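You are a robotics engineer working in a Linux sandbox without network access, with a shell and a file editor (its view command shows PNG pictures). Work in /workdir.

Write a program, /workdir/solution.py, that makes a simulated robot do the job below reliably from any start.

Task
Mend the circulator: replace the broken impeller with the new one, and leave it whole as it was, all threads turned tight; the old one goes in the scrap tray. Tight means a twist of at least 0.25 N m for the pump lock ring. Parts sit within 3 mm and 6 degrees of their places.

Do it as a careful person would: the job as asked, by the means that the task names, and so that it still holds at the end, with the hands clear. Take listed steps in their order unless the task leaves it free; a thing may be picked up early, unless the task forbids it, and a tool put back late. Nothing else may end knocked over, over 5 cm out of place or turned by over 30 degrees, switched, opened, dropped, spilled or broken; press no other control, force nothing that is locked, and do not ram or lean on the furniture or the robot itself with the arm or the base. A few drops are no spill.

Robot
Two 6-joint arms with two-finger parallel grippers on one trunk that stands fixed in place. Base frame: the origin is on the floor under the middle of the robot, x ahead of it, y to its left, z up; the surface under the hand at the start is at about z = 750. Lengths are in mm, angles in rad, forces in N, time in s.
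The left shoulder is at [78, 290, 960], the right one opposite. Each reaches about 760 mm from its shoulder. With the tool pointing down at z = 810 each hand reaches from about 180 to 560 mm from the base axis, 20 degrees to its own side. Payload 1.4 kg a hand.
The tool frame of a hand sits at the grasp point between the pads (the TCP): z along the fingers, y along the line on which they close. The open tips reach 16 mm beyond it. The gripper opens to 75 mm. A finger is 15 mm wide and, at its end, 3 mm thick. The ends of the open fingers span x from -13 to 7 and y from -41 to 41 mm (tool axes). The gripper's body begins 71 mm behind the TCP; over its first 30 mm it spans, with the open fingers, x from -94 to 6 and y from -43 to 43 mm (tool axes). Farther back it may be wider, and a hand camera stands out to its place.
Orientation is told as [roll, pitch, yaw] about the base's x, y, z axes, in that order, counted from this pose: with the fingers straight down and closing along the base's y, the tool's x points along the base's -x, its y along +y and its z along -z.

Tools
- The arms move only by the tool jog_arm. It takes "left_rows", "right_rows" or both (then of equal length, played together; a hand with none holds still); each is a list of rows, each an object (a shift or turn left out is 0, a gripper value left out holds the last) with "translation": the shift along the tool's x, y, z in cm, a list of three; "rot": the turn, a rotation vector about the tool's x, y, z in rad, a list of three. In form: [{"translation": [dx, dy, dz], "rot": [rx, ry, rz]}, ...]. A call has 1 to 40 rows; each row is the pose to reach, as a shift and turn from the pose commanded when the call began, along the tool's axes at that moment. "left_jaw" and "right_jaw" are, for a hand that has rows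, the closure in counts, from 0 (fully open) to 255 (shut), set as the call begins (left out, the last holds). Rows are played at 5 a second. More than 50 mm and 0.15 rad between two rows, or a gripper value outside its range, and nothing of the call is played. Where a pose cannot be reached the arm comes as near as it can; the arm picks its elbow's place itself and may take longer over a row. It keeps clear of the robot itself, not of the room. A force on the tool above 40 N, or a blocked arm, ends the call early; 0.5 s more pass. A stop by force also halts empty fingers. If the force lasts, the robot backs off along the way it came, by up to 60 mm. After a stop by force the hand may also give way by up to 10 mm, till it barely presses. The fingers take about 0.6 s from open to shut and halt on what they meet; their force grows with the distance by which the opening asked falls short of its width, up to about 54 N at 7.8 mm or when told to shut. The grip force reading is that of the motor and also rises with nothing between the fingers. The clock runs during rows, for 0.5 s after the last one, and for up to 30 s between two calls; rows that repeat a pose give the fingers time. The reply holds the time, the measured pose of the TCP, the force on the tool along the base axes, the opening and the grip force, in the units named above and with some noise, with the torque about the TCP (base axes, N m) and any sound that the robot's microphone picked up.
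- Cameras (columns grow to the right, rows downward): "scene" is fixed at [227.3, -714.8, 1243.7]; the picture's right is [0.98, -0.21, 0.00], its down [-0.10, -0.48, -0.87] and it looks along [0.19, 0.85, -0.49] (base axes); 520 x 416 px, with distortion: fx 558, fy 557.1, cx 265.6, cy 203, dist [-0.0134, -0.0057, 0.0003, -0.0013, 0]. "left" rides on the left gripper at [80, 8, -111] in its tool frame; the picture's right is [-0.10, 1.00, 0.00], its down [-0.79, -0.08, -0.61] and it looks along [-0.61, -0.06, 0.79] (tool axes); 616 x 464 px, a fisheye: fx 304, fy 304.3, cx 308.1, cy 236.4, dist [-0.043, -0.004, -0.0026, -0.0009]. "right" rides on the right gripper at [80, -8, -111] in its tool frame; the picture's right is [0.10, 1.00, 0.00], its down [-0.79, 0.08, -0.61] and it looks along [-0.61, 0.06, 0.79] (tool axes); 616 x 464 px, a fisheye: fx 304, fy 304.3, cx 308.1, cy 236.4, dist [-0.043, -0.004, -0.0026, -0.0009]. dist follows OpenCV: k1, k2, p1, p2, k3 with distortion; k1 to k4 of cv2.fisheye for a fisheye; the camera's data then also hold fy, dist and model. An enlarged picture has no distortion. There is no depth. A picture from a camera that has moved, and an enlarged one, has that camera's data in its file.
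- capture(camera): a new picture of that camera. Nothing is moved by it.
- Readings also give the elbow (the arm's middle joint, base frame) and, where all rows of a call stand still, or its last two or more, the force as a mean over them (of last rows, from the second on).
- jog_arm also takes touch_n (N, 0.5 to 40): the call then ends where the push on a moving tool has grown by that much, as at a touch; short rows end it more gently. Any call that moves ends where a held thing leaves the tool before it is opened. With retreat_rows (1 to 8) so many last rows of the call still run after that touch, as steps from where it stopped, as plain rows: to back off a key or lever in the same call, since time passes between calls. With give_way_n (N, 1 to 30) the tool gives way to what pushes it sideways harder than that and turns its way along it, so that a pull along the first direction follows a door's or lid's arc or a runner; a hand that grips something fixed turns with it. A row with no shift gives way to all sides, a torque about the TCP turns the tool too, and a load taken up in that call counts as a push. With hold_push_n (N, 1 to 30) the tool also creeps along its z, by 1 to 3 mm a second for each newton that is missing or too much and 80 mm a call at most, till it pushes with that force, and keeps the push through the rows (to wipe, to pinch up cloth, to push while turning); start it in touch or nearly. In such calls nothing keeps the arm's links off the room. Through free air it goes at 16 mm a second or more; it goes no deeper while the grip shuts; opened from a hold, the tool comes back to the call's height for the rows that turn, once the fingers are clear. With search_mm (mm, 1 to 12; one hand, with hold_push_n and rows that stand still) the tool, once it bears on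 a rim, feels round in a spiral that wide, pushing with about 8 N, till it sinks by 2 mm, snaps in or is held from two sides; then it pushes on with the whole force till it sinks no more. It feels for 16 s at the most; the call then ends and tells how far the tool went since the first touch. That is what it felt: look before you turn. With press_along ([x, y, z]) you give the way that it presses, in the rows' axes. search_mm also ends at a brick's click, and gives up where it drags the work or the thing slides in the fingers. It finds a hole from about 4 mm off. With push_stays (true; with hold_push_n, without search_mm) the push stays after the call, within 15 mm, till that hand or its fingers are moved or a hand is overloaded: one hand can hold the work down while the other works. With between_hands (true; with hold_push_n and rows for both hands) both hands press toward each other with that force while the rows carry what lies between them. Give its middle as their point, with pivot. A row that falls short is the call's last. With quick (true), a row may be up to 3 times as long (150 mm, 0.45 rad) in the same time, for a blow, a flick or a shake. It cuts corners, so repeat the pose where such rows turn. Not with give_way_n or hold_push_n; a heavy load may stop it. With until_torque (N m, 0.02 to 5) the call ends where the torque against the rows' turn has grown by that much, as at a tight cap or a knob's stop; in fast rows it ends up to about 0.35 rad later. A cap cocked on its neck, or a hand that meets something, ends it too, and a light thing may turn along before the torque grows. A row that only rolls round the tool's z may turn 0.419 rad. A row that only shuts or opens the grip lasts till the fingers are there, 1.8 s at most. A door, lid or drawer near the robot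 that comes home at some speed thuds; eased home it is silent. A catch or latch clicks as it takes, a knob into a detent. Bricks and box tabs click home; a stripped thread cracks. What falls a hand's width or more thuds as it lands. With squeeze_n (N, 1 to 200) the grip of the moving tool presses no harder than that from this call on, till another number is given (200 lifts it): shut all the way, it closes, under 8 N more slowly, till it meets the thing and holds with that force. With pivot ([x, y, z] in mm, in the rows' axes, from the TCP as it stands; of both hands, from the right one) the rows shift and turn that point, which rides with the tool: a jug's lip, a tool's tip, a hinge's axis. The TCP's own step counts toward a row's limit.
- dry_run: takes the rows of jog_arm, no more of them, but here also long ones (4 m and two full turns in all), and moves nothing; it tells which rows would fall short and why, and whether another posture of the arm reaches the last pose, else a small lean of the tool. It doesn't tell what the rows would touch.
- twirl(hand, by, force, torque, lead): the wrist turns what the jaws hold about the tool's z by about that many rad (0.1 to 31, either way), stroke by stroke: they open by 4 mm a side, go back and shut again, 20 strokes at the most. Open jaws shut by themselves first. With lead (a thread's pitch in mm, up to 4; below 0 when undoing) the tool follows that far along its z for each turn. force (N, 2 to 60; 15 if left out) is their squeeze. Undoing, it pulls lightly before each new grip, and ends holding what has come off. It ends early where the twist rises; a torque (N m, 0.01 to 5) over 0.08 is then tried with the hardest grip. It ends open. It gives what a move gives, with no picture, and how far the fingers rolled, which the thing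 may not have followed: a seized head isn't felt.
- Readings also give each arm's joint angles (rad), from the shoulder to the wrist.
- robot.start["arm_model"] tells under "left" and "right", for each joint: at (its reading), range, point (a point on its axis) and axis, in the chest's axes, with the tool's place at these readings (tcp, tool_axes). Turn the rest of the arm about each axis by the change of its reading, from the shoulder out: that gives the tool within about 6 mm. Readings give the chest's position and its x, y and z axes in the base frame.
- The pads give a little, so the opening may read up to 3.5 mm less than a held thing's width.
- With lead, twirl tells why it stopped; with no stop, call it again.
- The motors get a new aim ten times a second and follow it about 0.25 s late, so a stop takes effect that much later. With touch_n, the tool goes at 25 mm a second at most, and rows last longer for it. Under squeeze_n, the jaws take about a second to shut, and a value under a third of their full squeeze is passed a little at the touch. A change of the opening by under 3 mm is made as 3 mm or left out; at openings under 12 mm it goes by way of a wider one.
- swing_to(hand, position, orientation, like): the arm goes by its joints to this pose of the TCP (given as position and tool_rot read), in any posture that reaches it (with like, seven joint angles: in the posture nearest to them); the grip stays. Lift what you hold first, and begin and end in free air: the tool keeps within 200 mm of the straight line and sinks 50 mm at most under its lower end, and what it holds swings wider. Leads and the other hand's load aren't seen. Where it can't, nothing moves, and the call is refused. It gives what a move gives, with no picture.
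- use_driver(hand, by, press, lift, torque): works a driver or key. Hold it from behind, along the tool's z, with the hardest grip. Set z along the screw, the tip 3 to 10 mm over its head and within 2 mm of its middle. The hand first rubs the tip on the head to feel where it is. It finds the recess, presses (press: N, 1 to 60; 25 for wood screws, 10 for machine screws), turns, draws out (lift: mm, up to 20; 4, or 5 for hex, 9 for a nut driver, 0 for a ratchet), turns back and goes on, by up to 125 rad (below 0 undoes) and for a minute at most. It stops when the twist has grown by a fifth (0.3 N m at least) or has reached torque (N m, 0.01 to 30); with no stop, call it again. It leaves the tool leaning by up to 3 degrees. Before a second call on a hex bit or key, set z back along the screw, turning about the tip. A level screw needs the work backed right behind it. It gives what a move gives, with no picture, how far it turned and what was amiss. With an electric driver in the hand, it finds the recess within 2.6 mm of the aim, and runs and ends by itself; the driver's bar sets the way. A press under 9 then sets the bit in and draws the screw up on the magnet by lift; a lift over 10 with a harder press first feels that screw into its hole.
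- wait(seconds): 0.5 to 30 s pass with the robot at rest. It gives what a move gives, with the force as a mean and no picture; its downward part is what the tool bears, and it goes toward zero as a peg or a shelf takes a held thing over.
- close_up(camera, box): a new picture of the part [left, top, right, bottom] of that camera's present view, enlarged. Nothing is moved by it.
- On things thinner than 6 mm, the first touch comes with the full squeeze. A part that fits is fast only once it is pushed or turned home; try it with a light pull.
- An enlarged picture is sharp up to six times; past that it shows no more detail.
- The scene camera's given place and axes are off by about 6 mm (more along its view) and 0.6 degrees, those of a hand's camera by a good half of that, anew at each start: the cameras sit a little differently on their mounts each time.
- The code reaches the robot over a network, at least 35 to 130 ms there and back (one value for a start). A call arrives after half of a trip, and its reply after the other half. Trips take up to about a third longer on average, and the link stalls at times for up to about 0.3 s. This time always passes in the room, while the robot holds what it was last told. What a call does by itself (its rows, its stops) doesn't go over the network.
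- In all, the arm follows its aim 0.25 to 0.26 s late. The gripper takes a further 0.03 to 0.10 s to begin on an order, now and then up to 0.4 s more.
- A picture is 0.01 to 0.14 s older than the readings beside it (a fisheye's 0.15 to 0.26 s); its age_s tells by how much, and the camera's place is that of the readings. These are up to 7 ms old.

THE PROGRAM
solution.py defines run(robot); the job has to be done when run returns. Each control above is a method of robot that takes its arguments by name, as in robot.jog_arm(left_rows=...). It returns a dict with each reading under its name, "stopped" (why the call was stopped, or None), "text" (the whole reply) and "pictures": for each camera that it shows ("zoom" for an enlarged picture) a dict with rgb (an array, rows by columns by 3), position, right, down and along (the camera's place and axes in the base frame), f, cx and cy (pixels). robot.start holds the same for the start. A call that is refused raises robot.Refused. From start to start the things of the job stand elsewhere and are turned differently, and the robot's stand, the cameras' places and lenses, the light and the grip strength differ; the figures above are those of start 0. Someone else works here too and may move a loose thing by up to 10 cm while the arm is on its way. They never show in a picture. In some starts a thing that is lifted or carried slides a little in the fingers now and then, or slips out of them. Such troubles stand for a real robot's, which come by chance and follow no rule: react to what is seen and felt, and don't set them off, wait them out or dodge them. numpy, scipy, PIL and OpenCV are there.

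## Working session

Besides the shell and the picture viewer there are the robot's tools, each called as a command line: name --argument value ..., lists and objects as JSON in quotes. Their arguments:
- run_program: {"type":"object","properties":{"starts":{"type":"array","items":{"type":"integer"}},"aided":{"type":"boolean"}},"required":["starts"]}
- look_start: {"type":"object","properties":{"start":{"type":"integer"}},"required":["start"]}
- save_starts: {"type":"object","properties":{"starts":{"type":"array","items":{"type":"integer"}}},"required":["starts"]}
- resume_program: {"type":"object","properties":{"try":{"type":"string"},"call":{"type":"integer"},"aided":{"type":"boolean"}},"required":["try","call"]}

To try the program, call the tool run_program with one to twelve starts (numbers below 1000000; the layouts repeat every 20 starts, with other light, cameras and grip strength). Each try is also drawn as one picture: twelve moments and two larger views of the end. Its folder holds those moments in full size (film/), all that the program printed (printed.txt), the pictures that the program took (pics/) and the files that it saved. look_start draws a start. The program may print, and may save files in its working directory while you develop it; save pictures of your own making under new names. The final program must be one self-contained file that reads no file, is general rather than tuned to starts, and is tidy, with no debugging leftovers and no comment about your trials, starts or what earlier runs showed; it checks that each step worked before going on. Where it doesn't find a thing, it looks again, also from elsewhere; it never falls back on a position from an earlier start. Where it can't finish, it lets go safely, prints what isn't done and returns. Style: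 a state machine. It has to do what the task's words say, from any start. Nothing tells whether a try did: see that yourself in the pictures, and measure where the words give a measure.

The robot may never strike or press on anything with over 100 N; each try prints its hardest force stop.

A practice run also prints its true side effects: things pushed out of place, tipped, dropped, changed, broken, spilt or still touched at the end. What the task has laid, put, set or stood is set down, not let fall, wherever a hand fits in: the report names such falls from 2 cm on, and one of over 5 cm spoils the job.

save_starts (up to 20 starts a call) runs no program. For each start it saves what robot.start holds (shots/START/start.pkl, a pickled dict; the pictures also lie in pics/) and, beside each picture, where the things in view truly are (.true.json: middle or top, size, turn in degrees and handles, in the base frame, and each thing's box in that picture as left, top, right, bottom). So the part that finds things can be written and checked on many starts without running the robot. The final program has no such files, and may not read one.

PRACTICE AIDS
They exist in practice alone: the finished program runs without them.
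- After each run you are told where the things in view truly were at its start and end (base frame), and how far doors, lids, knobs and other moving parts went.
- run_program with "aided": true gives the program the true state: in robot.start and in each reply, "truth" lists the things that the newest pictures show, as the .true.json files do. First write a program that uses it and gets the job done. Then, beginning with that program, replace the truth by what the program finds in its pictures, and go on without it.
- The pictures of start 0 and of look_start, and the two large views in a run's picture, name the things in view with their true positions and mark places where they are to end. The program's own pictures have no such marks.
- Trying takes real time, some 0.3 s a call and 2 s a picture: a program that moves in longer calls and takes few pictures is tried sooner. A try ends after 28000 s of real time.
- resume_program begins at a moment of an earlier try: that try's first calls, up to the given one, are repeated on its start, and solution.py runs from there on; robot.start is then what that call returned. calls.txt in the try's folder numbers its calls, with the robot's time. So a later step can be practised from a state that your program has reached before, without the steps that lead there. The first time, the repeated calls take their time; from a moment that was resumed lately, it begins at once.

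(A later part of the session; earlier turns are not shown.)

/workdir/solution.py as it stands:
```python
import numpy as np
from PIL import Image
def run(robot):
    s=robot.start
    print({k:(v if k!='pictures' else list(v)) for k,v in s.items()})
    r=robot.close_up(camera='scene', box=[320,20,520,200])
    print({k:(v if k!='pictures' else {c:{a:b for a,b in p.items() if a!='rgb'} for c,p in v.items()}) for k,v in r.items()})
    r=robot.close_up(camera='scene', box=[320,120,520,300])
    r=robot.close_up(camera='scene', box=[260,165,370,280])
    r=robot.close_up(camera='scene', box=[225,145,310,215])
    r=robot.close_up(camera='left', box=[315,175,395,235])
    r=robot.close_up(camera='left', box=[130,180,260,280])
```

View /workdir/runs/002_start0/pics/001_zoom.png

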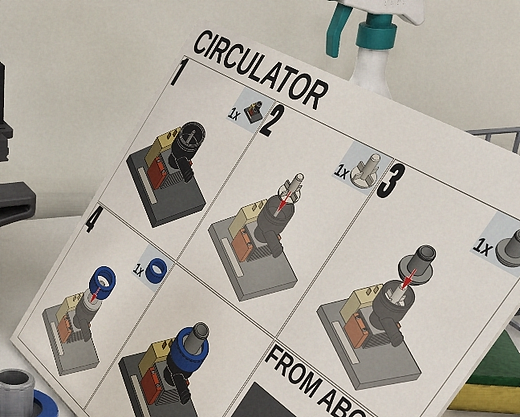

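View /workdir/runs/002_start0/pics/002_zoom.png

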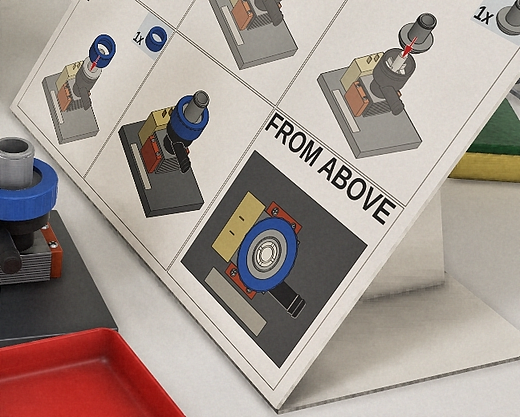

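View /workdir/runs/002_start0/pics/003_zoom.png

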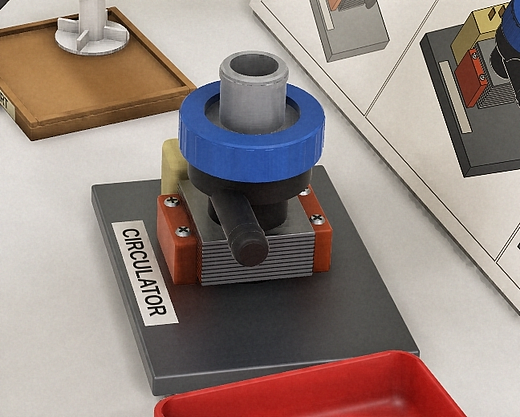

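View /workdir/runs/002_start0/pics/004_zoom.png

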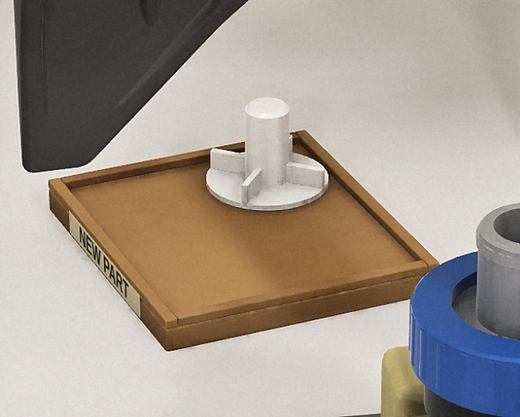

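View /workdir/runs/002_start0/pics/005_zoom.png

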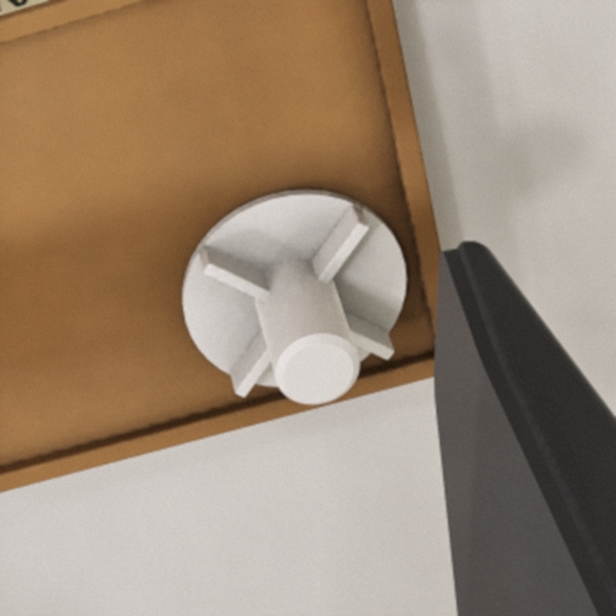

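View /workdir/runs/002_start0/film.png

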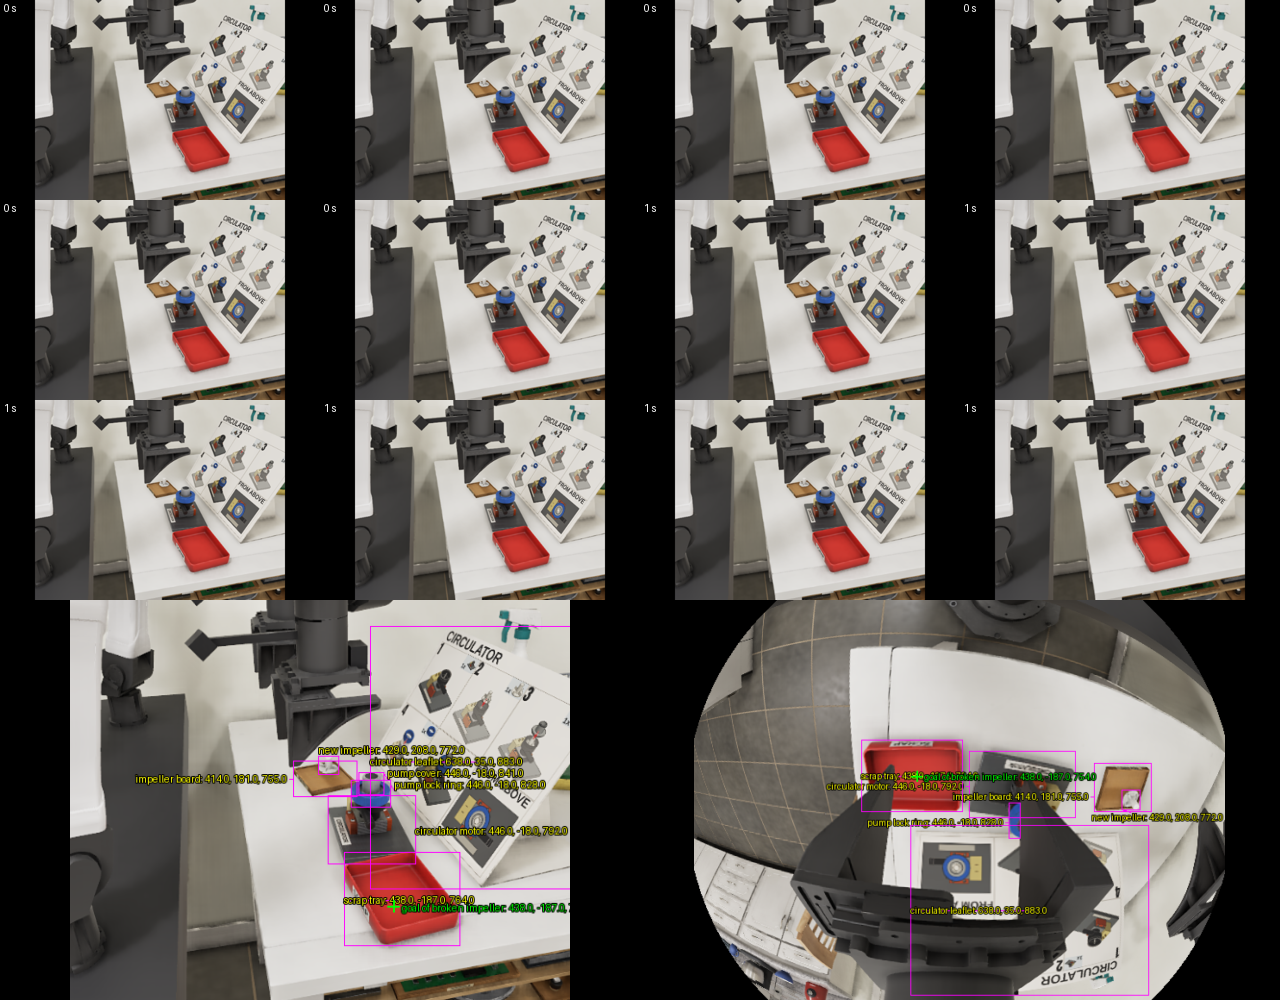

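```bash
cd /workdir; cat > /tmp/m.py <<'E'
import pickle, json, numpy as np, cv2
for cam in ['scene','left','right']:
    ims=[]
    for i in range(20):
        s=pickle.load(open(f'shots/{i}/start.pkl','rb'))
        im=s['pictures'][cam]['rgb'].copy()
        im=cv2.resize(im,(400,310),interpolation=cv2.INTER_AREA)
        cv2.putText(im,str(i),(5,25),0,0.9,(255,0,0),2)
        ims.append(im)
    M=np.vstack([np.hstack(ims[r*5:r*5+5]) for r in range(4)])
    cv2.imwrite(f'/tmp/all_{cam}.png',M[...,::-1])
for i in range(20):
    s=pickle.load(open(f'shots/{i}/start.pkl','rb'))
    T={}
    for cam in ['scene','left','right']:
        for t in json.load(open(f'shots/{i}/pics/000_{cam}.true.json'))['things']:
            T[t['name']]=t
    print(i, s['left_position'], s['right_position'], s['chest position'], s['pictures']['scene']['position'], s['pictures']['scene']['rgb'].shape,s['pictures']['left']['rgb'].shape)
    for n,t in T.items():
        print('    ',n,t.get('centre',t.get('top')),t['size'],t['yaw'],t.get('foot_top_z'))
E
python3 /tmp/m.py
```

```text
0 [300.9, 145.7, 983.3] [304.1, -135.6, 983.3] [0.0, -0.0, 960.1] [ 227.3 -714.8 1243.7] (416, 520, 3) (464, 616, 3)
     circulator motor [446.0, -18.0, 792.0] [150.0, 110.0, 84.0] -93.0 [750.0, 834.0]
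     new impeller [429.0, 208.0, 772.0] [39.0, 39.0, 28.0] 146.0 [758.0, 786.0]
     pump cover [446.0, -18.0, 841.0] [52.0, 52.0, 34.0] -93.0 [824.0, 858.0]
     pump lock ring [446.0, -18.0, 828.0] [60.0, 60.0, 16.0] -93.0 [820.0, 837.0]
     scrap [438.0, -187.0, 754.0] [134.0, 104.0] -84.0 None
     impeller board [414.0, 181.0, 755.0] [100.0, 90.0, 11.0] -79.0 [750.0, 761.0]
     scrap tray [438.0, -187.0, 764.0] [140.0, 110.0, 28.0] -84.0 [750.0, 778.0]
     circulator leaflet [638.0, 35.0, 883.0] [420.0, 193.0, 265.0] -85.0 [750.0, 1015.0]
1 [326.7, 222.3, 1004.8] [271.3, -24.1, 982.8] [-0.1, -0.0, 960.0] [  19.7 -599.7 1088.1] (416, 520, 3) (464, 616, 3)
     circulator motor [476.0, 117.0, 792.0] [150.0, 110.0, 84.0] -82.0 [750.0, 834.0]
     new impeller [459.0, 281.0, 772.0] [39.0, 39.0, 28.0] 75.0 [758.0, 786.0]
     pump cover [476.0, 117.0, 841.0] [52.0, 52.0, 34.0] -82.0 [824.0, 858.0]
     pump lock ring [476.0, 117.0, 828.0] [60.0, 60.0, 16.0] -82.0 [820.0, 837.0]
     scrap [416.0, -70.0, 754.0] [134.0, 104.0] -90.0 None
     scrap tray [416.0, -70.0, 764.0] [140.0, 110.0, 28.0] -90.0 [750.0, 778.0]
     impeller board [472.0, 269.0, 755.0] [100.0, 90.0, 11.0] -86.0 [750.0, 761.0]
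     circulator leaflet [719.0, 166.0, 883.0] [420.0, 193.0, 265.0] -94.0 [750.0, 1015.0]
2 [297.2, 149.6, 982.7] [303.8, -137.4, 983.2] [0.2, -0.0, 960.0] [ -14.4 -706.9 1080.2] (416, 520, 3) (464, 616, 3)
     circulator motor [453.0, -13.0, 792.0] [150.0, 110.0, 84.0] -97.0 [750.0, 834.0]
     new impeller [384.0, 154.0, 772.0] [39.0, 39.0, 28.0] -23.0 [758.0, 786.0]
     pump cover [453.0, -13.0, 841.0] [52.0, 52.0, 34.0] -97.0 [824.0, 858.0]
     pump lock ring [453.0, -13.0, 828.0] [60.0, 60.0, 16.0] -97.0 [820.0, 837.0]
     scrap [398.0, -193.0, 754.0] [134.0, 104.0] -80.0 None
     impeller board [369.0, 170.0, 755.0] [100.0, 90.0, 11.0] -108.0 [750.0, 761.0]
     scrap tray [398.0, -193.0, 764.0] [140.0, 110.0, 28.0] -80.0 [750.0, 778.0]
     circulator leaflet [630.0, 10.0, 883.0] [420.0, 193.0, 265.0] -90.0 [750.0, 1015.0]
3 [296.1, 151.6, 983.6] [296.1, -153.8, 983.5] [-0.1, -0.0, 960.0] [ -70.2 -588.7 1217.8] (416, 520, 3) (464, 616, 3)
     circulator motor [415.0, -14.0, 792.0] [150.0, 110.0, 84.0] -83.0 [750.0, 834.0]
     new impeller [452.0, 173.0, 772.0] [39.0, 39.0, 28.0] -102.0 [758.0, 786.0]
     pump cover [415.0, -14.0, 841.0] [52.0, 52.0, 34.0] -83.0 [824.0, 858.0]
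     pump lock ring [415.0, -14.0, 828.0] [60.0, 60.0, 16.0] -83.0 [820.0, 837.0]
     scrap [477.0, -192.0, 754.0] [134.0, 104.0] -89.0 None
     impeller board [469.0, 170.0, 755.0] [100.0, 90.0, 11.0] -91.0 [750.0, 761.0]
     scrap tray [477.0, -192.0, 764.0] [140.0, 110.0, 28.0] -89.0 [750.0, 778.0]
     circulator leaflet [684.0, 131.0, 883.0] [420.0, 193.0, 265.0] -83.0 [750.0, 1015.0]
4 [308.8, 124.6, 983.5] [302.2, -140.8, 983.4] [0.1, -0.0, 959.8] [  -37.1 -1018.4  1354.8] (416, 520, 3) (464, 616, 3)
     circulator motor [373.0, 4.0, 792.0] [150.0, 110.0, 84.0] -97.0 [750.0, 834.0]
     new impeller [374.0, 192.0, 772.0] [39.0, 39.0, 28.0] -93.0 [758.0, 786.0]
     pump cover [373.0, 4.0, 841.0] [52.0, 52.0, 34.0] -97.0 [824.0, 858.0]
     pump lock ring [373.0, 4.0, 828.0] [60.0, 60.0, 16.0] -97.0 [820.0, 837.0]
     scrap [420.0, -193.0, 754.0] [134.0, 104.0] -82.0 None
     impeller board [374.0, 192.0, 755.0] [100.0, 90.0, 11.0] -93.0 [750.0, 761.0]
     scrap tray [420.0, -193.0, 764.0] [140.0, 110.0, 28.0] -82.0 [750.0, 778.0]
     circulator leaflet [632.0, 67.0, 883.0] [420.0, 193.0, 265.0] -88.0 [750.0, 1015.0]
5 [296.3, 152.2, 983.1] [258.3, -87.1, 1025.8] [-0.0, 0.0, 960.0] [-207.8 -882.9 1328.5] (416, 520, 3) (464, 616, 3)
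     circulator motor [486.0, 34.0, 792.0] [150.0, 110.0, 84.0] -87.0 [750.0, 834.0]
     new impeller [428.0, 236.0, 772.0] [39.0, 39.0, 28.0] -77.0 [758.0, 786.0]
     pump cover [486.0, 34.0, 841.0] [52.0, 52.0, 34.0] -87.0 [824.0, 858.0]
     pump lock ring [486.0, 34.0, 828.0] [60.0, 60.0, 16.0] -87.0 [820.0, 837.0]
     scrap [384.0, -154.0, 754.0] [134.0, 104.0] -89.0 None
     impeller board [428.0, 236.0, 755.0] [100.0, 90.0, 11.0] -77.0 [750.0, 761.0]
     scrap tray [384.0, -154.0, 764.0] [140.0, 110.0, 28.0] -89.0 [750.0, 778.0]
     circulator leaflet [679.0, 73.0, 883.0] [420.0, 193.0, 265.0] -93.0 [750.0, 1015.0]
6 [293.6, 157.6, 983.7] [302.0, -144.2, 983.4] [0.1, 0.2, 960.1] [ -38.7 -724.9 1133.1] (416, 520, 3) (464, 616, 3)
     circulator motor [424.0, -1.0, 792.0] [150.0, 110.0, 84.0] -97.0 [750.0, 834.0]
     new impeller [373.0, 179.0, 772.0] [39.0, 39.0, 28.0] -132.0 [758.0, 786.0]
     pump cover [424.0, -1.0, 841.0] [52.0, 52.0, 34.0] -97.0 [824.0, 858.0]
     pump lock ring [424.0, -1.0, 828.0] [60.0, 60.0, 16.0] -97.0 [820.0, 837.0]
     scrap [315.0, -186.0, 754.0] [134.0, 104.0] -82.0 None
     scrap tray [315.0, -186.0, 764.0] [140.0, 110.0, 28.0] -82.0 [750.0, 778.0]
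     impeller board [362.0, 160.0, 755.0] [100.0, 90.0, 11.0] -97.0 [750.0, 761.0]
     circulator leaflet [626.0, 55.0, 883.0] [420.0, 193.0, 265.0] -89.0 [750.0, 1015.0]
7 [282.6, 179.5, 1030.0] [267.0, -59.2, 982.8] [-0.1, 0.2, 960.1] [-213.9 -387.8 1132. ] (416, 520, 3) (464, 616, 3)
     circulator motor [387.0, 99.0, 792.0] [150.0, 110.0, 84.0] -97.0 [750.0, 834.0]
     new impeller [425.0, 302.0, 772.0] [39.0, 39.0, 28.0] -76.0 [758.0, 786.0]
     pump cover [387.0, 99.0, 841.0] [52.0, 52.0, 34.0] -97.0 [824.0, 858.0]
     pump lock ring [387.0, 99.0, 828.0] [60.0, 60.0, 16.0] -97.0 [820.0, 837.0]
     scrap [401.0, -86.0, 754.0] [134.0, 104.0] -83.0 None
     scrap tray [401.0, -86.0, 764.0] [140.0, 110.0, 28.0] -83.0 [750.0, 778.0]
     impeller board [425.0, 302.0, 755.0] [100.0, 90.0, 11.0] -76.0 [750.0, 761.0]
     circulator leaflet [645.0, 142.0, 883.0] [420.0, 193.0, 265.0] -104.0 [750.0, 1015.0]
8 [301.6, 145.1, 983.5] [306.9, -131.3, 1007.9] [-0.1, 0.1, 960.1] [ -35.  -656.4 1241.9] (416, 520, 3) (464, 616, 3)
     circulator motor [393.0, 3.0, 792.0] [150.0, 110.0, 84.0] -85.0 [750.0, 834.0]
     new impeller [465.0, 189.0, 772.0] [39.0, 39.0, 28.0] -93.0 [758.0, 786.0]
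     pump cover [393.0, 3.0, 841.0] [52.0, 52.0, 34.0] -85.0 [824.0, 858.0]
     pump lock ring [393.0, 3.0, 828.0] [60.0, 60.0, 16.0] -85.0 [820.0, 837.0]
     scrap [471.0, -189.0, 754.0] [134.0, 104.0] -105.0 None
     impeller board [465.0, 189.0, 755.0] [100.0, 90.0, 11.0] -93.0 [750.0, 761.0]
     scrap tray [471.0, -189.0, 764.0] [140.0, 110.0, 28.0] -105.0 [750.0, 778.0]
9 [266.7, 58.5, 983.6] [289.6, -166.4, 983.4] [-0.1, -0.0, 960.1] [ -45.8 -727.4 1081. ] (416, 520, 3) (464, 616, 3)
     circulator motor [477.0, -56.0, 792.0] [150.0, 110.0, 84.0] -75.0 [750.0, 834.0]
     new impeller [421.0, 129.0, 772.0] [39.0, 39.0, 28.0] -90.0 [758.0, 786.0]
     pump cover [477.0, -56.0, 841.0] [52.0, 52.0, 34.0] -75.0 [824.0, 858.0]
     pump lock ring [477.0, -56.0, 828.0] [60.0, 60.0, 16.0] -75.0 [820.0, 837.0]
     scrap [373.0, -228.0, 754.0] [134.0, 104.0] -90.0 None
     scrap tray [373.0, -228.0, 764.0] [140.0, 110.0, 28.0] -90.0 [750.0, 778.0]
     impeller board [421.0, 129.0, 755.0] [100.0, 90.0, 11.0] -90.0 [750.0, 761.0]
     circulator leaflet [685.0, -31.0, 883.0] [420.0, 193.0, 265.0] -92.0 [750.0, 1015.0]
10 [316.6, 233.9, 983.8] [267.2, -59.4, 982.9] [-0.0, 0.1, 960.1] [-129.7 -915.9 1247.7] (416, 520, 3) (464, 616, 3)
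     circulator motor [358.0, 92.0, 792.0] [150.0, 110.0, 84.0] -77.0 [750.0, 834.0]
     new impeller [398.0, 253.0, 772.0] [39.0, 39.0, 28.0] 153.0 [758.0, 786.0]
     pump cover [358.0, 92.0, 841.0] [52.0, 52.0, 34.0] -77.0 [824.0, 858.0]
     pump lock ring [358.0, 92.0, 828.0] [60.0, 60.0, 16.0] -77.0 [820.0, 837.0]
     scrap [359.0, -96.0, 754.0] [134.0, 104.0] -86.0 None
     scrap tray [359.0, -96.0, 764.0] [140.0, 110.0, 28.0] -86.0 [750.0, 778.0]
     impeller board [421.0, 272.0, 755.0] [100.0, 90.0, 11.0] -106.0 [750.0, 761.0]
     circulator leaflet [640.0, 117.0, 883.0] [420.0, 193.0, 265.0] -88.0 [750.0, 1015.0]
11 [292.0, 161.2, 983.6] [301.8, -141.8, 983.3] [0.2, 0.2, 960.2] [ -67.6 -617.7 1104.4] (416, 520, 3) (464, 616, 3)
     circulator motor [416.0, 9.0, 792.0] [150.0, 110.0, 84.0] -76.0 [750.0, 834.0]
     new impeller [470.0, 211.0, 772.0] [39.0, 39.0, 28.0] -88.0 [758.0, 786.0]
     pump cover [416.0, 9.0, 841.0] [52.0, 52.0, 34.0] -76.0 [824.0, 858.0]
     pump lock ring [416.0, 9.0, 828.0] [60.0, 60.0, 16.0] -76.0 [820.0, 837.0]
     scrap [436.0, -190.0, 754.0] [134.0, 104.0] -94.0 None
     scrap tray [436.0, -190.0, 764.0] [140.0, 110.0, 28.0] -94.0 [750.0, 778.0]
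     impeller board [470.0, 211.0, 755.0] [100.0, 90.0, 11.0] -88.0 [750.0, 761.0]
     circulator leaflet [685.0, 68.0, 883.0] [420.0, 193.0, 265.0] -84.0 [750.0, 1015.0]
12 [314.3, 109.2, 983.8] [304.6, -133.7, 983.0] [-0.1, 0.1, 960.3] [-416.1  594.6 1456.7] (416, 520, 3) (464, 616, 3)
     circulator motor [355.0, 6.0, 792.0] [150.0, 110.0, 84.0] -70.0 [750.0, 834.0]
     new impeller [420.0, 165.0, 772.0] [39.0, 39.0, 28.0] -90.0 [758.0, 786.0]
     pump cover [355.0, 6.0, 841.0] [52.0, 52.0, 34.0] -70.0 [824.0, 858.0]
     pump lock ring [355.0, 6.0, 828.0] [60.0, 60.0, 16.0] -70.0 [820.0, 837.0]
     broken impeller [355.0, 6.0, 828.0] [39.0, 39.0, 28.0] -70.0 [814.0, 842.0]
     scrap [380.0, -186.0, 754.0] [134.0, 104.0] -94.0 None
     scrap tray [380.0, -186.0, 764.0] [140.0, 110.0, 28.0] -94.0 [750.0, 778.0]
     impeller board [420.0, 165.0, 755.0] [100.0, 90.0, 11.0] -90.0 [750.0, 761.0]
     circulator leaflet [625.0, 26.0, 883.0] [420.0, 193.0, 265.0] -82.0 [750.0, 1015.0]
13 [355.0, 247.2, 983.4] [263.4, -72.3, 983.4] [0.0, -0.0, 960.0] [ 274.  -656.9 1245. ] (416, 520, 3) (464, 616, 3)
     circulator motor [437.0, 40.0, 792.0] [150.0, 110.0, 84.0] -94.0 [750.0, 834.0]
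     new impeller [437.0, 243.0, 772.0] [39.0, 39.0, 28.0] -162.0 [758.0, 786.0]
     pump cover [437.0, 40.0, 841.0] [52.0, 52.0, 34.0] -94.0 [824.0, 858.0]
     pump lock ring [437.0, 40.0, 828.0] [60.0, 60.0, 16.0] -94.0 [820.0, 837.0]
     scrap [441.0, -134.0, 754.0] [134.0, 104.0] -85.0 None
     impeller board [425.0, 226.0, 755.0] [100.0, 90.0, 11.0] -83.0 [750.0, 761.0]
     scrap tray [441.0, -134.0, 764.0] [140.0, 110.0, 28.0] -85.0 [750.0, 778.0]
     circulator leaflet [680.0, 71.0, 883.0] [420.0, 193.0, 265.0] -84.0 [750.0, 1015.0]
14 [295.8, 154.5, 1029.6] [316.0, -108.4, 983.7] [0.1, -0.1, 960.0] [ -68.2 -578.5 1106.1] (416, 520, 3) (464, 616, 3)
     circulator motor [451.0, 64.0, 792.0] [150.0, 110.0, 84.0] -86.0 [750.0, 834.0]
     new impeller [506.0, 193.0, 772.0] [39.0, 39.0, 28.0] -164.0 [758.0, 786.0]
     pump cover [451.0, 64.0, 841.0] [52.0, 52.0, 34.0] -86.0 [824.0, 858.0]
     pump lock ring [451.0, 64.0, 828.0] [60.0, 60.0, 16.0] -86.0 [820.0, 837.0]
     scrap [459.0, -151.0, 754.0] [134.0, 104.0] -91.0 None
     scrap tray [459.0, -151.0, 764.0] [140.0, 110.0, 28.0] -91.0 [750.0, 778.0]
     impeller board [520.0, 215.0, 755.0] [100.0, 90.0, 11.0] -90.0 [750.0, 761.0]
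15 [309.7, 128.7, 983.7] [298.1, -148.6, 983.4] [0.2, -0.1, 960.0] [ -88.4 -682.7 1196.7] (416, 520, 3) (464, 616, 3)
     circulator motor [333.0, -15.0, 792.0] [150.0, 110.0, 84.0] -93.0 [750.0, 834.0]
     new impeller [453.0, 146.0, 772.0] [39.0, 39.0, 28.0] -35.0 [758.0, 786.0]
     pump cover [333.0, -15.0, 841.0] [52.0, 52.0, 34.0] -93.0 [824.0, 858.0]
     pump lock ring [333.0, -15.0, 828.0] [60.0, 60.0, 16.0] -93.0 [820.0, 837.0]
     scrap [369.0, -198.0, 754.0] [134.0, 104.0] -92.0 None
     scrap tray [369.0, -198.0, 764.0] [140.0, 110.0, 28.0] -92.0 [750.0, 778.0]
     impeller board [430.0, 166.0, 755.0] [100.0, 90.0, 11.0] -84.0 [750.0, 761.0]
     circulator leaflet [675.0, 13.0, 883.0] [420.0, 193.0, 265.0] -95.0 [750.0, 1015.0]
16 [304.9, 134.2, 983.6] [260.9, -74.9, 1012.9] [0.1, -0.0, 960.1] [ 231.6 -730.1 1231.4] (416, 520, 3) (464, 616, 3)
     circulator motor [405.0, 20.0, 792.0] [150.0, 110.0, 84.0] -94.0 [750.0, 834.0]
     new impeller [446.0, 217.0, 772.0] [39.0, 39.0, 28.0] -110.0 [758.0, 786.0]
     pump cover [405.0, 20.0, 841.0] [52.0, 52.0, 34.0] -94.0 [824.0, 858.0]
     pump lock ring [405.0, 20.0, 828.0] [60.0, 60.0, 16.0] -94.0 [820.0, 837.0]
     scrap [443.0, -176.0, 754.0] [134.0, 104.0] -109.0 None
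     impeller board [461.0, 208.0, 755.0] [100.0, 90.0, 11.0] -75.0 [750.0, 761.0]
     scrap tray [443.0, -176.0, 764.0] [140.0, 110.0, 28.0] -109.0 [750.0, 778.0]
     circulator leaflet [713.0, 96.0, 883.0] [420.0, 193.0, 265.0] -85.0 [750.0, 1015.0]
17 [265.2, 62.5, 983.8] [295.3, -154.7, 983.5] [-0.0, 0.1, 959.9] [ -32.5 -781.6 1057.3] (416, 520, 3) (464, 616, 3)
     circulator motor [448.0, -42.0, 792.0] [150.0, 110.0, 84.0] -105.0 [750.0, 834.0]
     new impeller [396.0, 146.0, 772.0] [39.0, 39.0, 28.0] 91.0 [758.0, 786.0]
     pump cover [448.0, -42.0, 841.0] [52.0, 52.0, 34.0] -105.0 [824.0, 858.0]
     pump lock ring [448.0, -42.0, 828.0] [60.0, 60.0, 16.0] -105.0 [820.0, 837.0]
     scrap [358.0, -239.0, 754.0] [134.0, 104.0] -78.0 None
     scrap tray [358.0, -239.0, 764.0] [140.0, 110.0, 28.0] -78.0 [750.0, 778.0]
     impeller board [418.0, 140.0, 755.0] [100.0, 90.0, 11.0] -82.0 [750.0, 761.0]
     circulator leaflet [648.0, 26.0, 883.0] [420.0, 193.0, 265.0] -93.0 [750.0, 1015.0]
18 [301.1, 145.5, 983.5] [308.0, -125.9, 983.1] [-0.0, -0.2, 960.0] [ -436.  -1236.7  1447.8] (416, 520, 3) (464, 616, 3)
     circulator motor [384.0, 8.0, 792.0] [150.0, 110.0, 84.0] -99.0 [750.0, 834.0]
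     new impeller [489.0, 190.0, 772.0] [39.0, 39.0, 28.0] 153.0 [758.0, 786.0]
     pump cover [384.0, 8.0, 841.0] [52.0, 52.0, 34.0] -99.0 [824.0, 858.0]
     pump lock ring [384.0, 8.0, 828.0] [60.0, 60.0, 16.0] -99.0 [820.0, 837.0]
     scrap [417.0, -177.0, 754.0] [134.0, 104.0] -89.0 None
     scrap tray [417.0, -177.0, 764.0] [140.0, 110.0, 28.0] -89.0 [750.0, 778.0]
     impeller board [466.0, 178.0, 755.0] [100.0, 90.0, 11.0] -95.0 [750.0, 761.0]
     circulator leaflet [663.0, 62.0, 883.0] [420.0, 193.0, 265.0] -91.0 [750.0, 1015.0]
19 [253.6, 99.3, 1019.7] [299.7, -145.7, 983.1] [-0.0, -0.0, 960.0] [  12.4 -737.2 1172.9] (416, 520, 3) (464, 616, 3)
     circulator motor [419.0, -45.0, 792.0] [150.0, 110.0, 84.0] -64.0 [750.0, 834.0]
     new impeller [469.0, 102.0, 772.0] [39.0, 39.0, 28.0] 84.0 [758.0, 786.0]
     pump cover [419.0, -45.0, 841.0] [52.0, 52.0, 34.0] -64.0 [824.0, 858.0]
     pump lock ring [419.0, -45.0, 828.0] [60.0, 60.0, 16.0] -64.0 [820.0, 837.0]
     scrap [459.0, -229.0, 754.0] [134.0, 104.0] -96.0 None
     scrap tray [459.0, -229.0, 764.0] [140.0, 110.0, 28.0] -96.0 [750.0, 778.0]
     impeller board [463.0, 122.0, 755.0] [100.0, 90.0, 11.0] -87.0 [750.0, 761.0]
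```

View /tmp/all_scene.png

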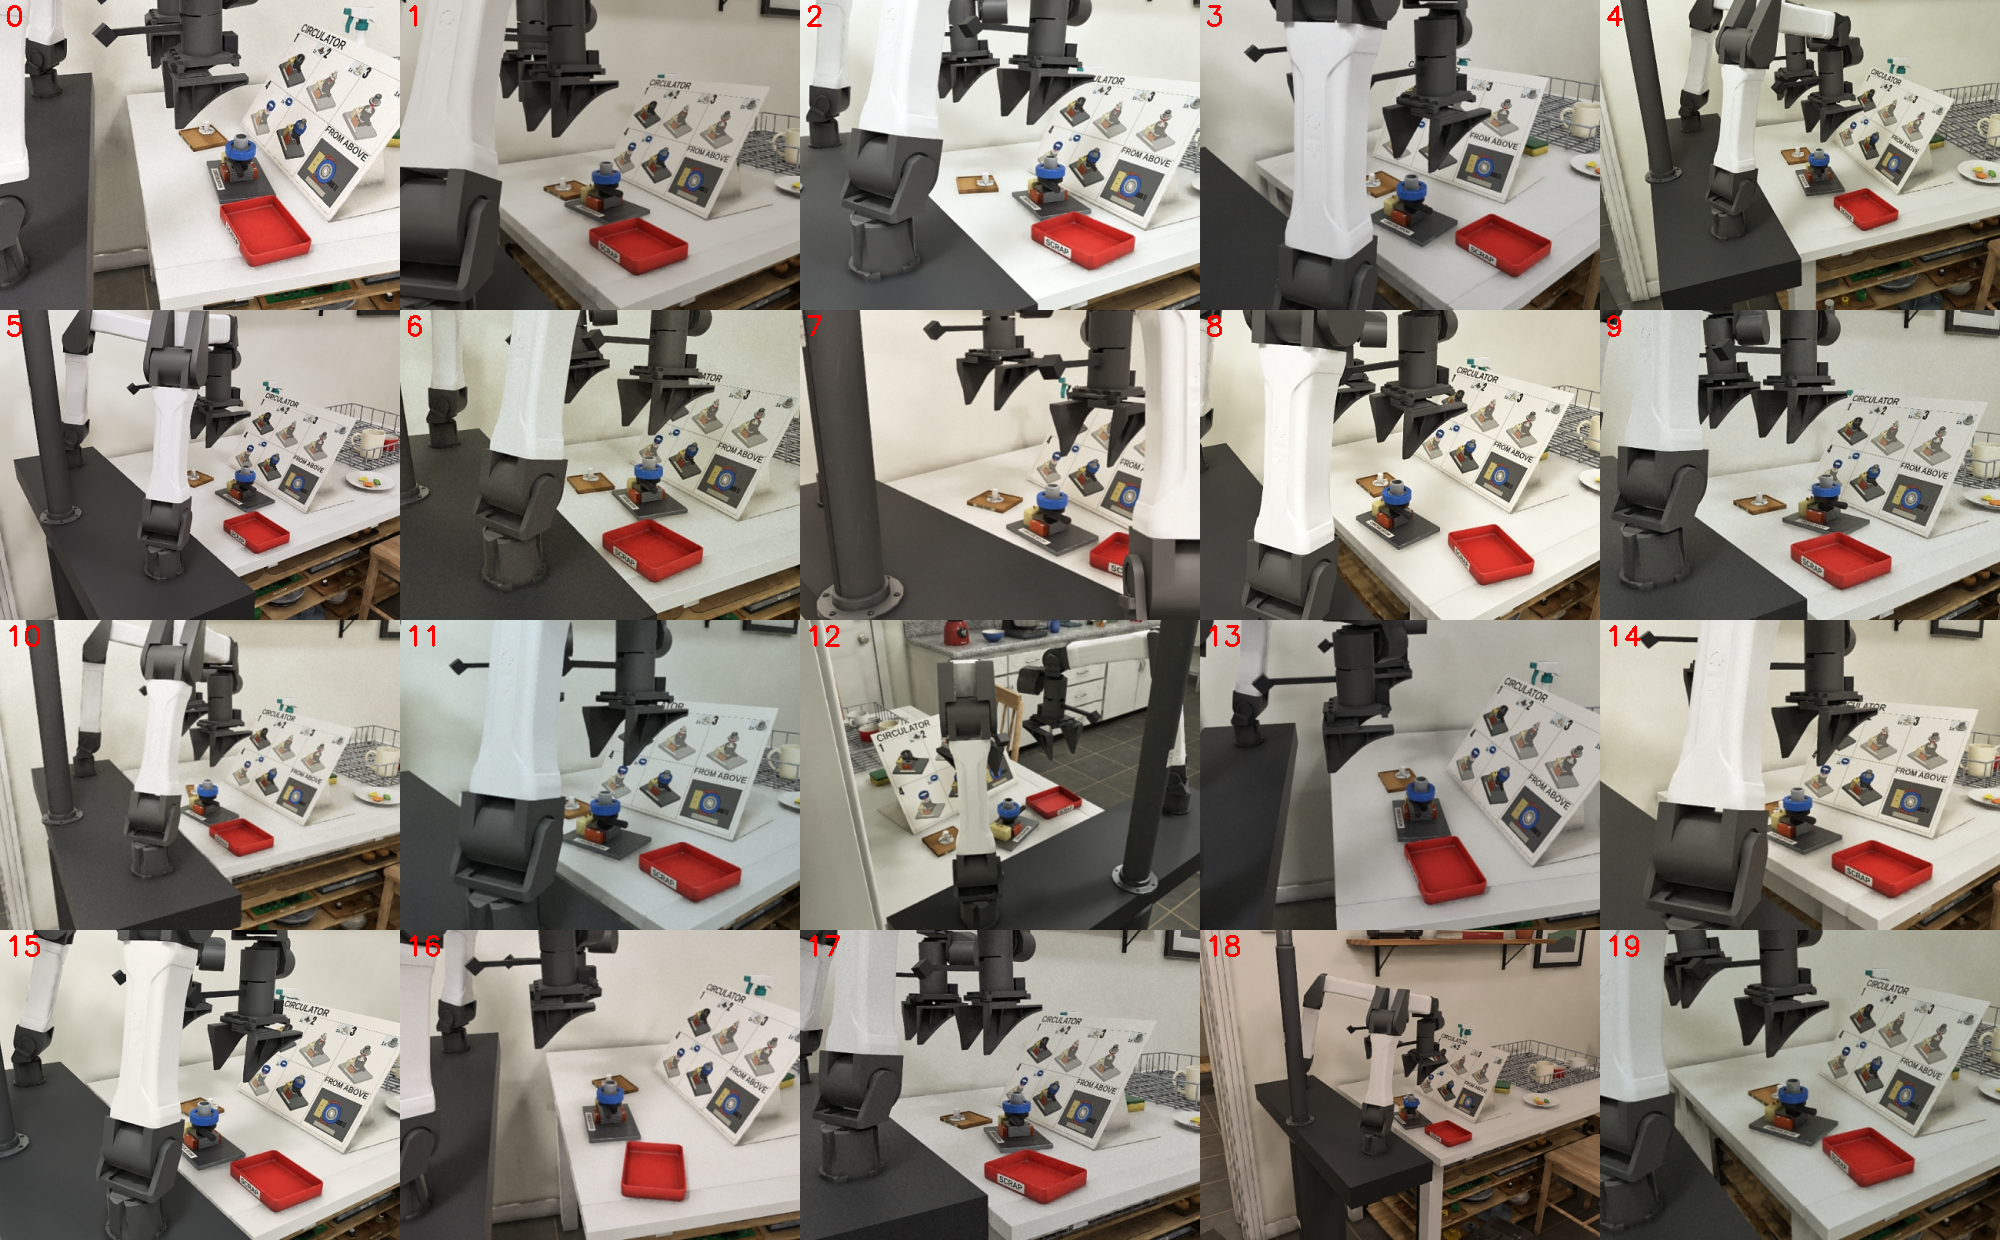

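View /tmp/all_left.png

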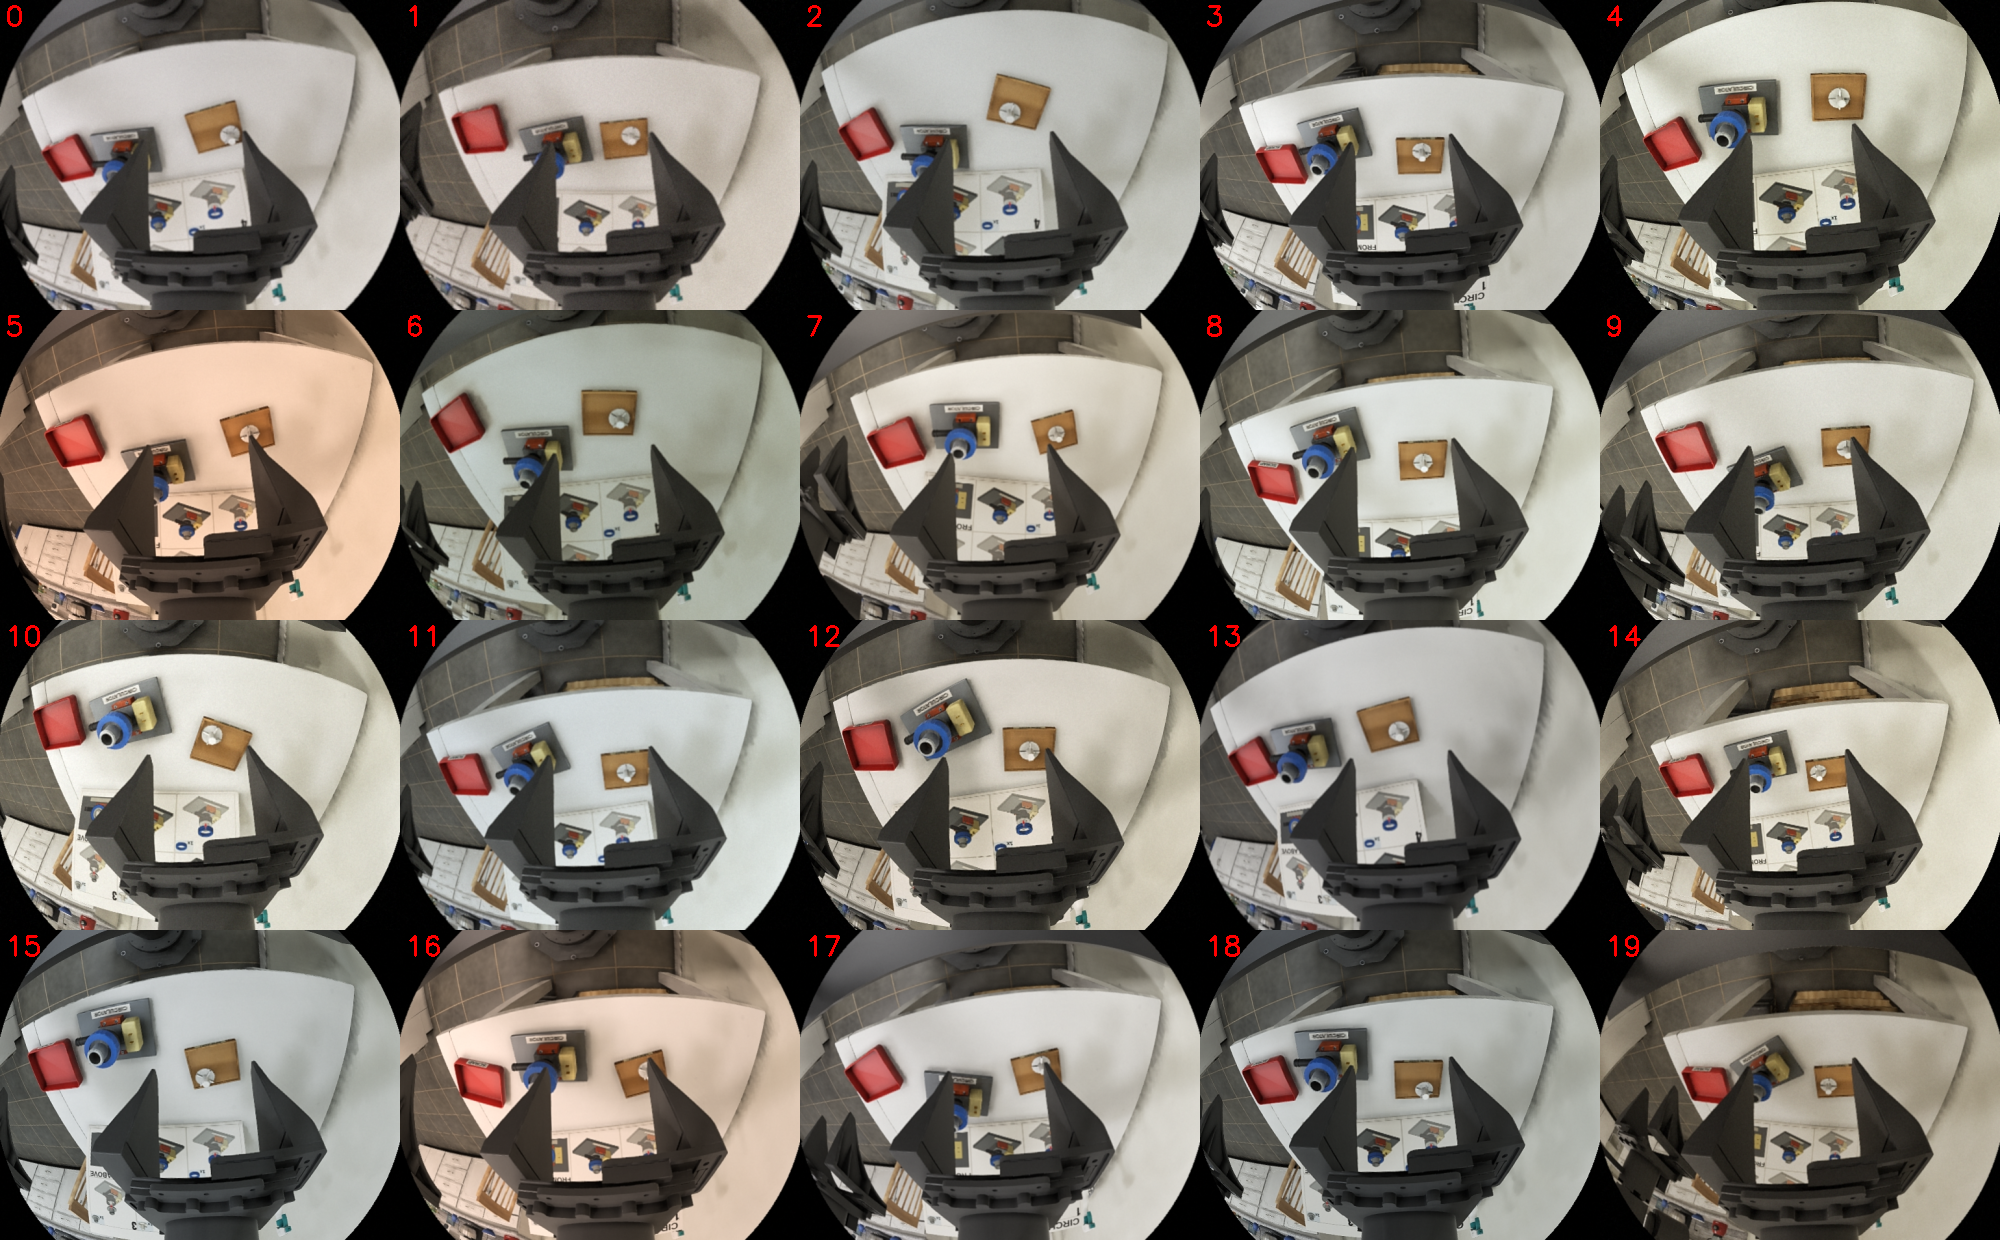

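```bash
mkdir -p /workdir/dev; cd /workdir; cat > dev/base.py <<'E'
import numpy as np, cv2, time, pickle
from scipy.spatial.transform import Rotation as Rot
R0=np.diag([-1.,1,-1])
def rpy2R(rpy): return Rot.from_euler('xyz',rpy).as_matrix()@R0
def R2rpy(R): return Rot.from_matrix(R@R0.T).as_euler('xyz')
class Arm:
    def __init__(s,robot,side,r=None):
        s.robot=robot; s.side=side; s.r=r or robot.start
    @property
    def p(s): return np.array(s.r[s.side+'_position'],float)
    @property
    def R(s): return rpy2R(s.r[s.side+'_tool_rot'])
    def show(s,tag=''):
        r=s.r;k=s.side+'_'
        print(tag,'t',r['t'],'p',r[k+'position'],'rot',r[k+'tool_rot'],'F',r[k+'wrist_force'],'T',r[k+'torque'],'gap',r[k+'finger_gap'],r[k+'gripper_force'],'stop',r['stopped'])
    def jog(s,dp=(0,0,0),dR=None,jaw=None,step=25,astep=0.12,hold=1,**kw):
        R=s.R
        t=R.T@np.array(dp,float)
        rv=np.zeros(3) if dR is None else Rot.from_matrix(R.T@dR@R).as_rotvec()
        n=int(max(1,np.ceil(np.linalg.norm(t)/step),np.ceil(np.linalg.norm(rv)/astep)))
        rows=[{'translation':list(t/10*(i+1)/n),'rot':list(rv*(i+1)/n)} for i in range(n)]
        rows+= [rows[-1]]*hold
        a={s.side+'_rows':rows}
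        if jaw is not None: a[s.side+'_jaw']=jaw
        s.r=s.robot.jog_arm(**a,**kw)
        return s.r
    def goto(s,p,R=None,it=1,**kw):
        for i in range(it):
            s.jog(np.array(p,float)-s.p,None if R is None else R@s.R.T,**kw)
        return s.r
def truth(r,name):
    for t in r.get('truth',[]):
        if t['name']==name: return t
def proj(pic,P):
    d=np.atleast_2d(P)-pic['position']
    X=np.stack([d@pic['right'],d@pic['down'],d@pic['along']],-1)
    x=X[:,:2]/X[:,2:]
    if pic.get('model')=='fisheye':
        r=np.linalg.norm(X[:,:2],axis=1);th=np.arctan2(r,X[:,2]);k=pic['dist']
        x=X[:,:2]/r[:,None]*(th*(1+k[0]*th**2+k[1]*th**4+k[2]*th**6+k[3]*th**8))[:,None]
    return x*[pic['f'],pic.get('fy',pic['f'])]+[pic['cx'],pic['cy']]
E
cat > dev/e1.py <<'E'
def run(robot):
    L=Arm(robot,'left'); Rr=Arm(robot,'right')
    c=np.array(truth(robot.start,'pump lock ring')['centre'])
    t0=time.time()
    Rr.goto([250,-300,1000],R0); Rr.show(); print(Rr.r['text']); print(list(Rr.r['pictures']),time.time()-t0)
    log=[]
    for tgt in ([c[0]-20,c[1],950],[c[0],c[1],900],[c[0]+30,c[1],890]):
        for i in range(3):
            t0=time.time()
            L.goto(tgt,R0); L.show(str(tgt)); print(list(L.r['pictures']),time.time()-t0)
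        t0=time.time()
        r=robot.capture(camera='left'); print(r['text'],time.time()-t0)
        pic=r['pictures']['left']
        u=proj(pic,c)[0]
        print(u)
        for h in (90,50):
            t0=time.time()
            z=robot.close_up(camera='left',box=[int(u[0]-h),int(u[1]-h),int(u[0]+h),int(u[1]+h)])
            print(z['text'],{k:(v if k!='rgb' else v.shape) for k,v in z['pictures']['zoom'].items()},time.time()-t0)
E
cat dev/base.py dev/e1.py > solution.py
```

```text
(no output)
```

run_program --starts '[0]' --aided true

```text
start 0: the program ran to its end; ended at 12 s after 19 calls; force stops 0; side effects: none; picture: runs/003_start0/film.png
truly, at the start (base frame, mm): circulator motor middle [446.0, -18.0, 792.0], turned -93.0 degrees; new impeller middle [429.0, 208.0, 772.0], turned 146.0 degrees; pump cover middle [446.0, -18.0, 841.0], turned -93.0 degrees; pump lock ring middle [446.0, -18.0, 828.0], turned -93.0 degrees; scrap top [438.0, -187.0, 754.0], turned -84.0 degrees; impeller board middle [414.0, 181.0, 755.0], turned -79.0 degrees; scrap tray middle [438.0, -187.0, 764.0], turned -84.0 degrees; circulator leaflet middle [638.0, 35.0, 883.0], turned -85.0 degrees
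truly, at the end (base frame, mm): circulator motor middle [446.0, -18.0, 792.0], turned -93.0 degrees; new impeller middle [429.0, 208.0, 772.0], turned 146.0 degrees; pump cover middle [446.0, -18.0, 841.0], turned -93.0 degrees; pump lock ring middle [446.0, -18.0, 828.0], turned -93.0 degrees; broken impeller middle [446.0, -18.0, 828.0], turned -93.0 degrees; scrap top [438.0, -187.0, 754.0], turned -84.0 degrees; circulator leaflet middle [638.0, 35.0, 883.0], turned -85.0 degrees; impeller board middle [414.0, 181.0, 755.0], turned -79.0 degrees; scrap tray middle [438.0, -187.0, 764.0], turned -84.0 degrees
.0), np.float64(-18.0), 900] t 7.1 p [394.4, 27.3, 949.1] rot [-0.007, -0.012, -0.001] F [-2.5, 0.3, -0.6] T [0.0, 0.0, 0.01] gap 75.0 0.0 stop None
[] 0.6576533317565918
[np.float64(446.0), np.float64(-18.0), 900] t 7.9 p [401.7, 20.3, 942.1] rot [-0.014, -0.021, -0.002] F [-0.9, 0.9, -1.6] T [-0.04, -0.03, -0.02] gap 75.0 0.0 stop None
[] 0.653388261795044
[np.float64(446.0), np.float64(-18.0), 900] t 8.7 p [409.0, 15.1, 933.9] rot [-0.021, -0.026, -0.002] F [-1.9, 1.0, -0.8] T [-0.01, -0.04, 0.01] gap 75.0 0.0 stop None
[] 0.6453046798706055
taken 2.610666275024414
[275.42715447 187.06110123]
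2.97 times; it has an f, cx and cy of its own {'position': array([ 325.8,   24.7, 1041.4]), 'right': array([ 0.0988,  0.9949, -0.0189]), 'down': array([ 0.77  , -0.0645,  0.6348]), 'along': array([ 0.6304, -0.0772, -0.7724]), 'f': 903.2, 'cx': 429.1, 'cy': 485.7, 'age_s': 0.208, 'rgb': (616, 616, 3)} 2.273406505584717
5.74 times; it has an f, cx and cy of its own {'position': array([ 325.8,   24.7, 1041.4]), 'right': array([ 0.0988,  0.9949, -0.0189]), 'down': array([ 0.77  , -0.0645,  0.6349]), 'along': array([ 0.6304, -0.0772, -0.7724]), 'f': 1744.9, 'cx': 513.6, 'cy': 612.6, 'age_s': 0.192, 'rgb': (616, 616, 3)} 2.2408125400543213
[np.float64(476.0), np.float64(-18.0), 890] t 9.9 p [412.2, 13.2, 930.5] rot [-0.023, -0.03, -0.002] F [-0.3, 0.5, -0.4] T [-0.03, -0.03, 0.01] gap 75.0 0.0 stop None
[] 0.941044807434082
[np.float64(476.0), np.float64(-18.0), 890] t 10.7 p [412.3, 14.2, 926.3] rot [-0.017, -0.023, 0.002] F [-0.8, 1.0, -1.1] T [0.02, 0.0, 0.0] gap 75.0 0.0 stop None
[] 0.9205536842346191
[np.float64(476.0), np.float64(-18.0), 890] t 11.6 p [414.1, 12.2, 924.9] rot [-0.019, -0.028, 0.0] F [-1.3, -0.1, 0.0] T [-0.02, -0.04, 0.0] gap 75.0 0.1 stop None
[] 1.6928496360778809
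taken 2.488086700439453
[276.48670077 186.89475881]
2.97 times; it has an f, cx and cy of its own {'position': array([ 330.6,   21.6, 1032.5]), 'right': array([ 0.0974,  0.9951, -0.0172]), 'down': array([ 0.7696, -0.0643,  0.6353]), 'along': array([ 0.631 , -0.0752, -0.7721]), 'f': 903.2, 'cx': 425.4, 'cy': 489.2, 'age_s': 0.201, 'rgb': (616, 616, 3)} 2.186081886291504
5.73 times; it has an f, cx and cy of its own {'position': array([ 330.6,   21.6, 1032.5]), 'right': array([ 0.0974,  0.9951, -0.0172]), 'down': array([ 0.7696, -0.0643,  0.6353]), 'along': array([ 0.631 , -0.0752, -0.7721]), 'f': 1742.7, 'cx': 507.4, 'cy': 618.2, 'age_s': 0.198, 'rgb': (616, 616, 3)} 2.2303781509399414
```

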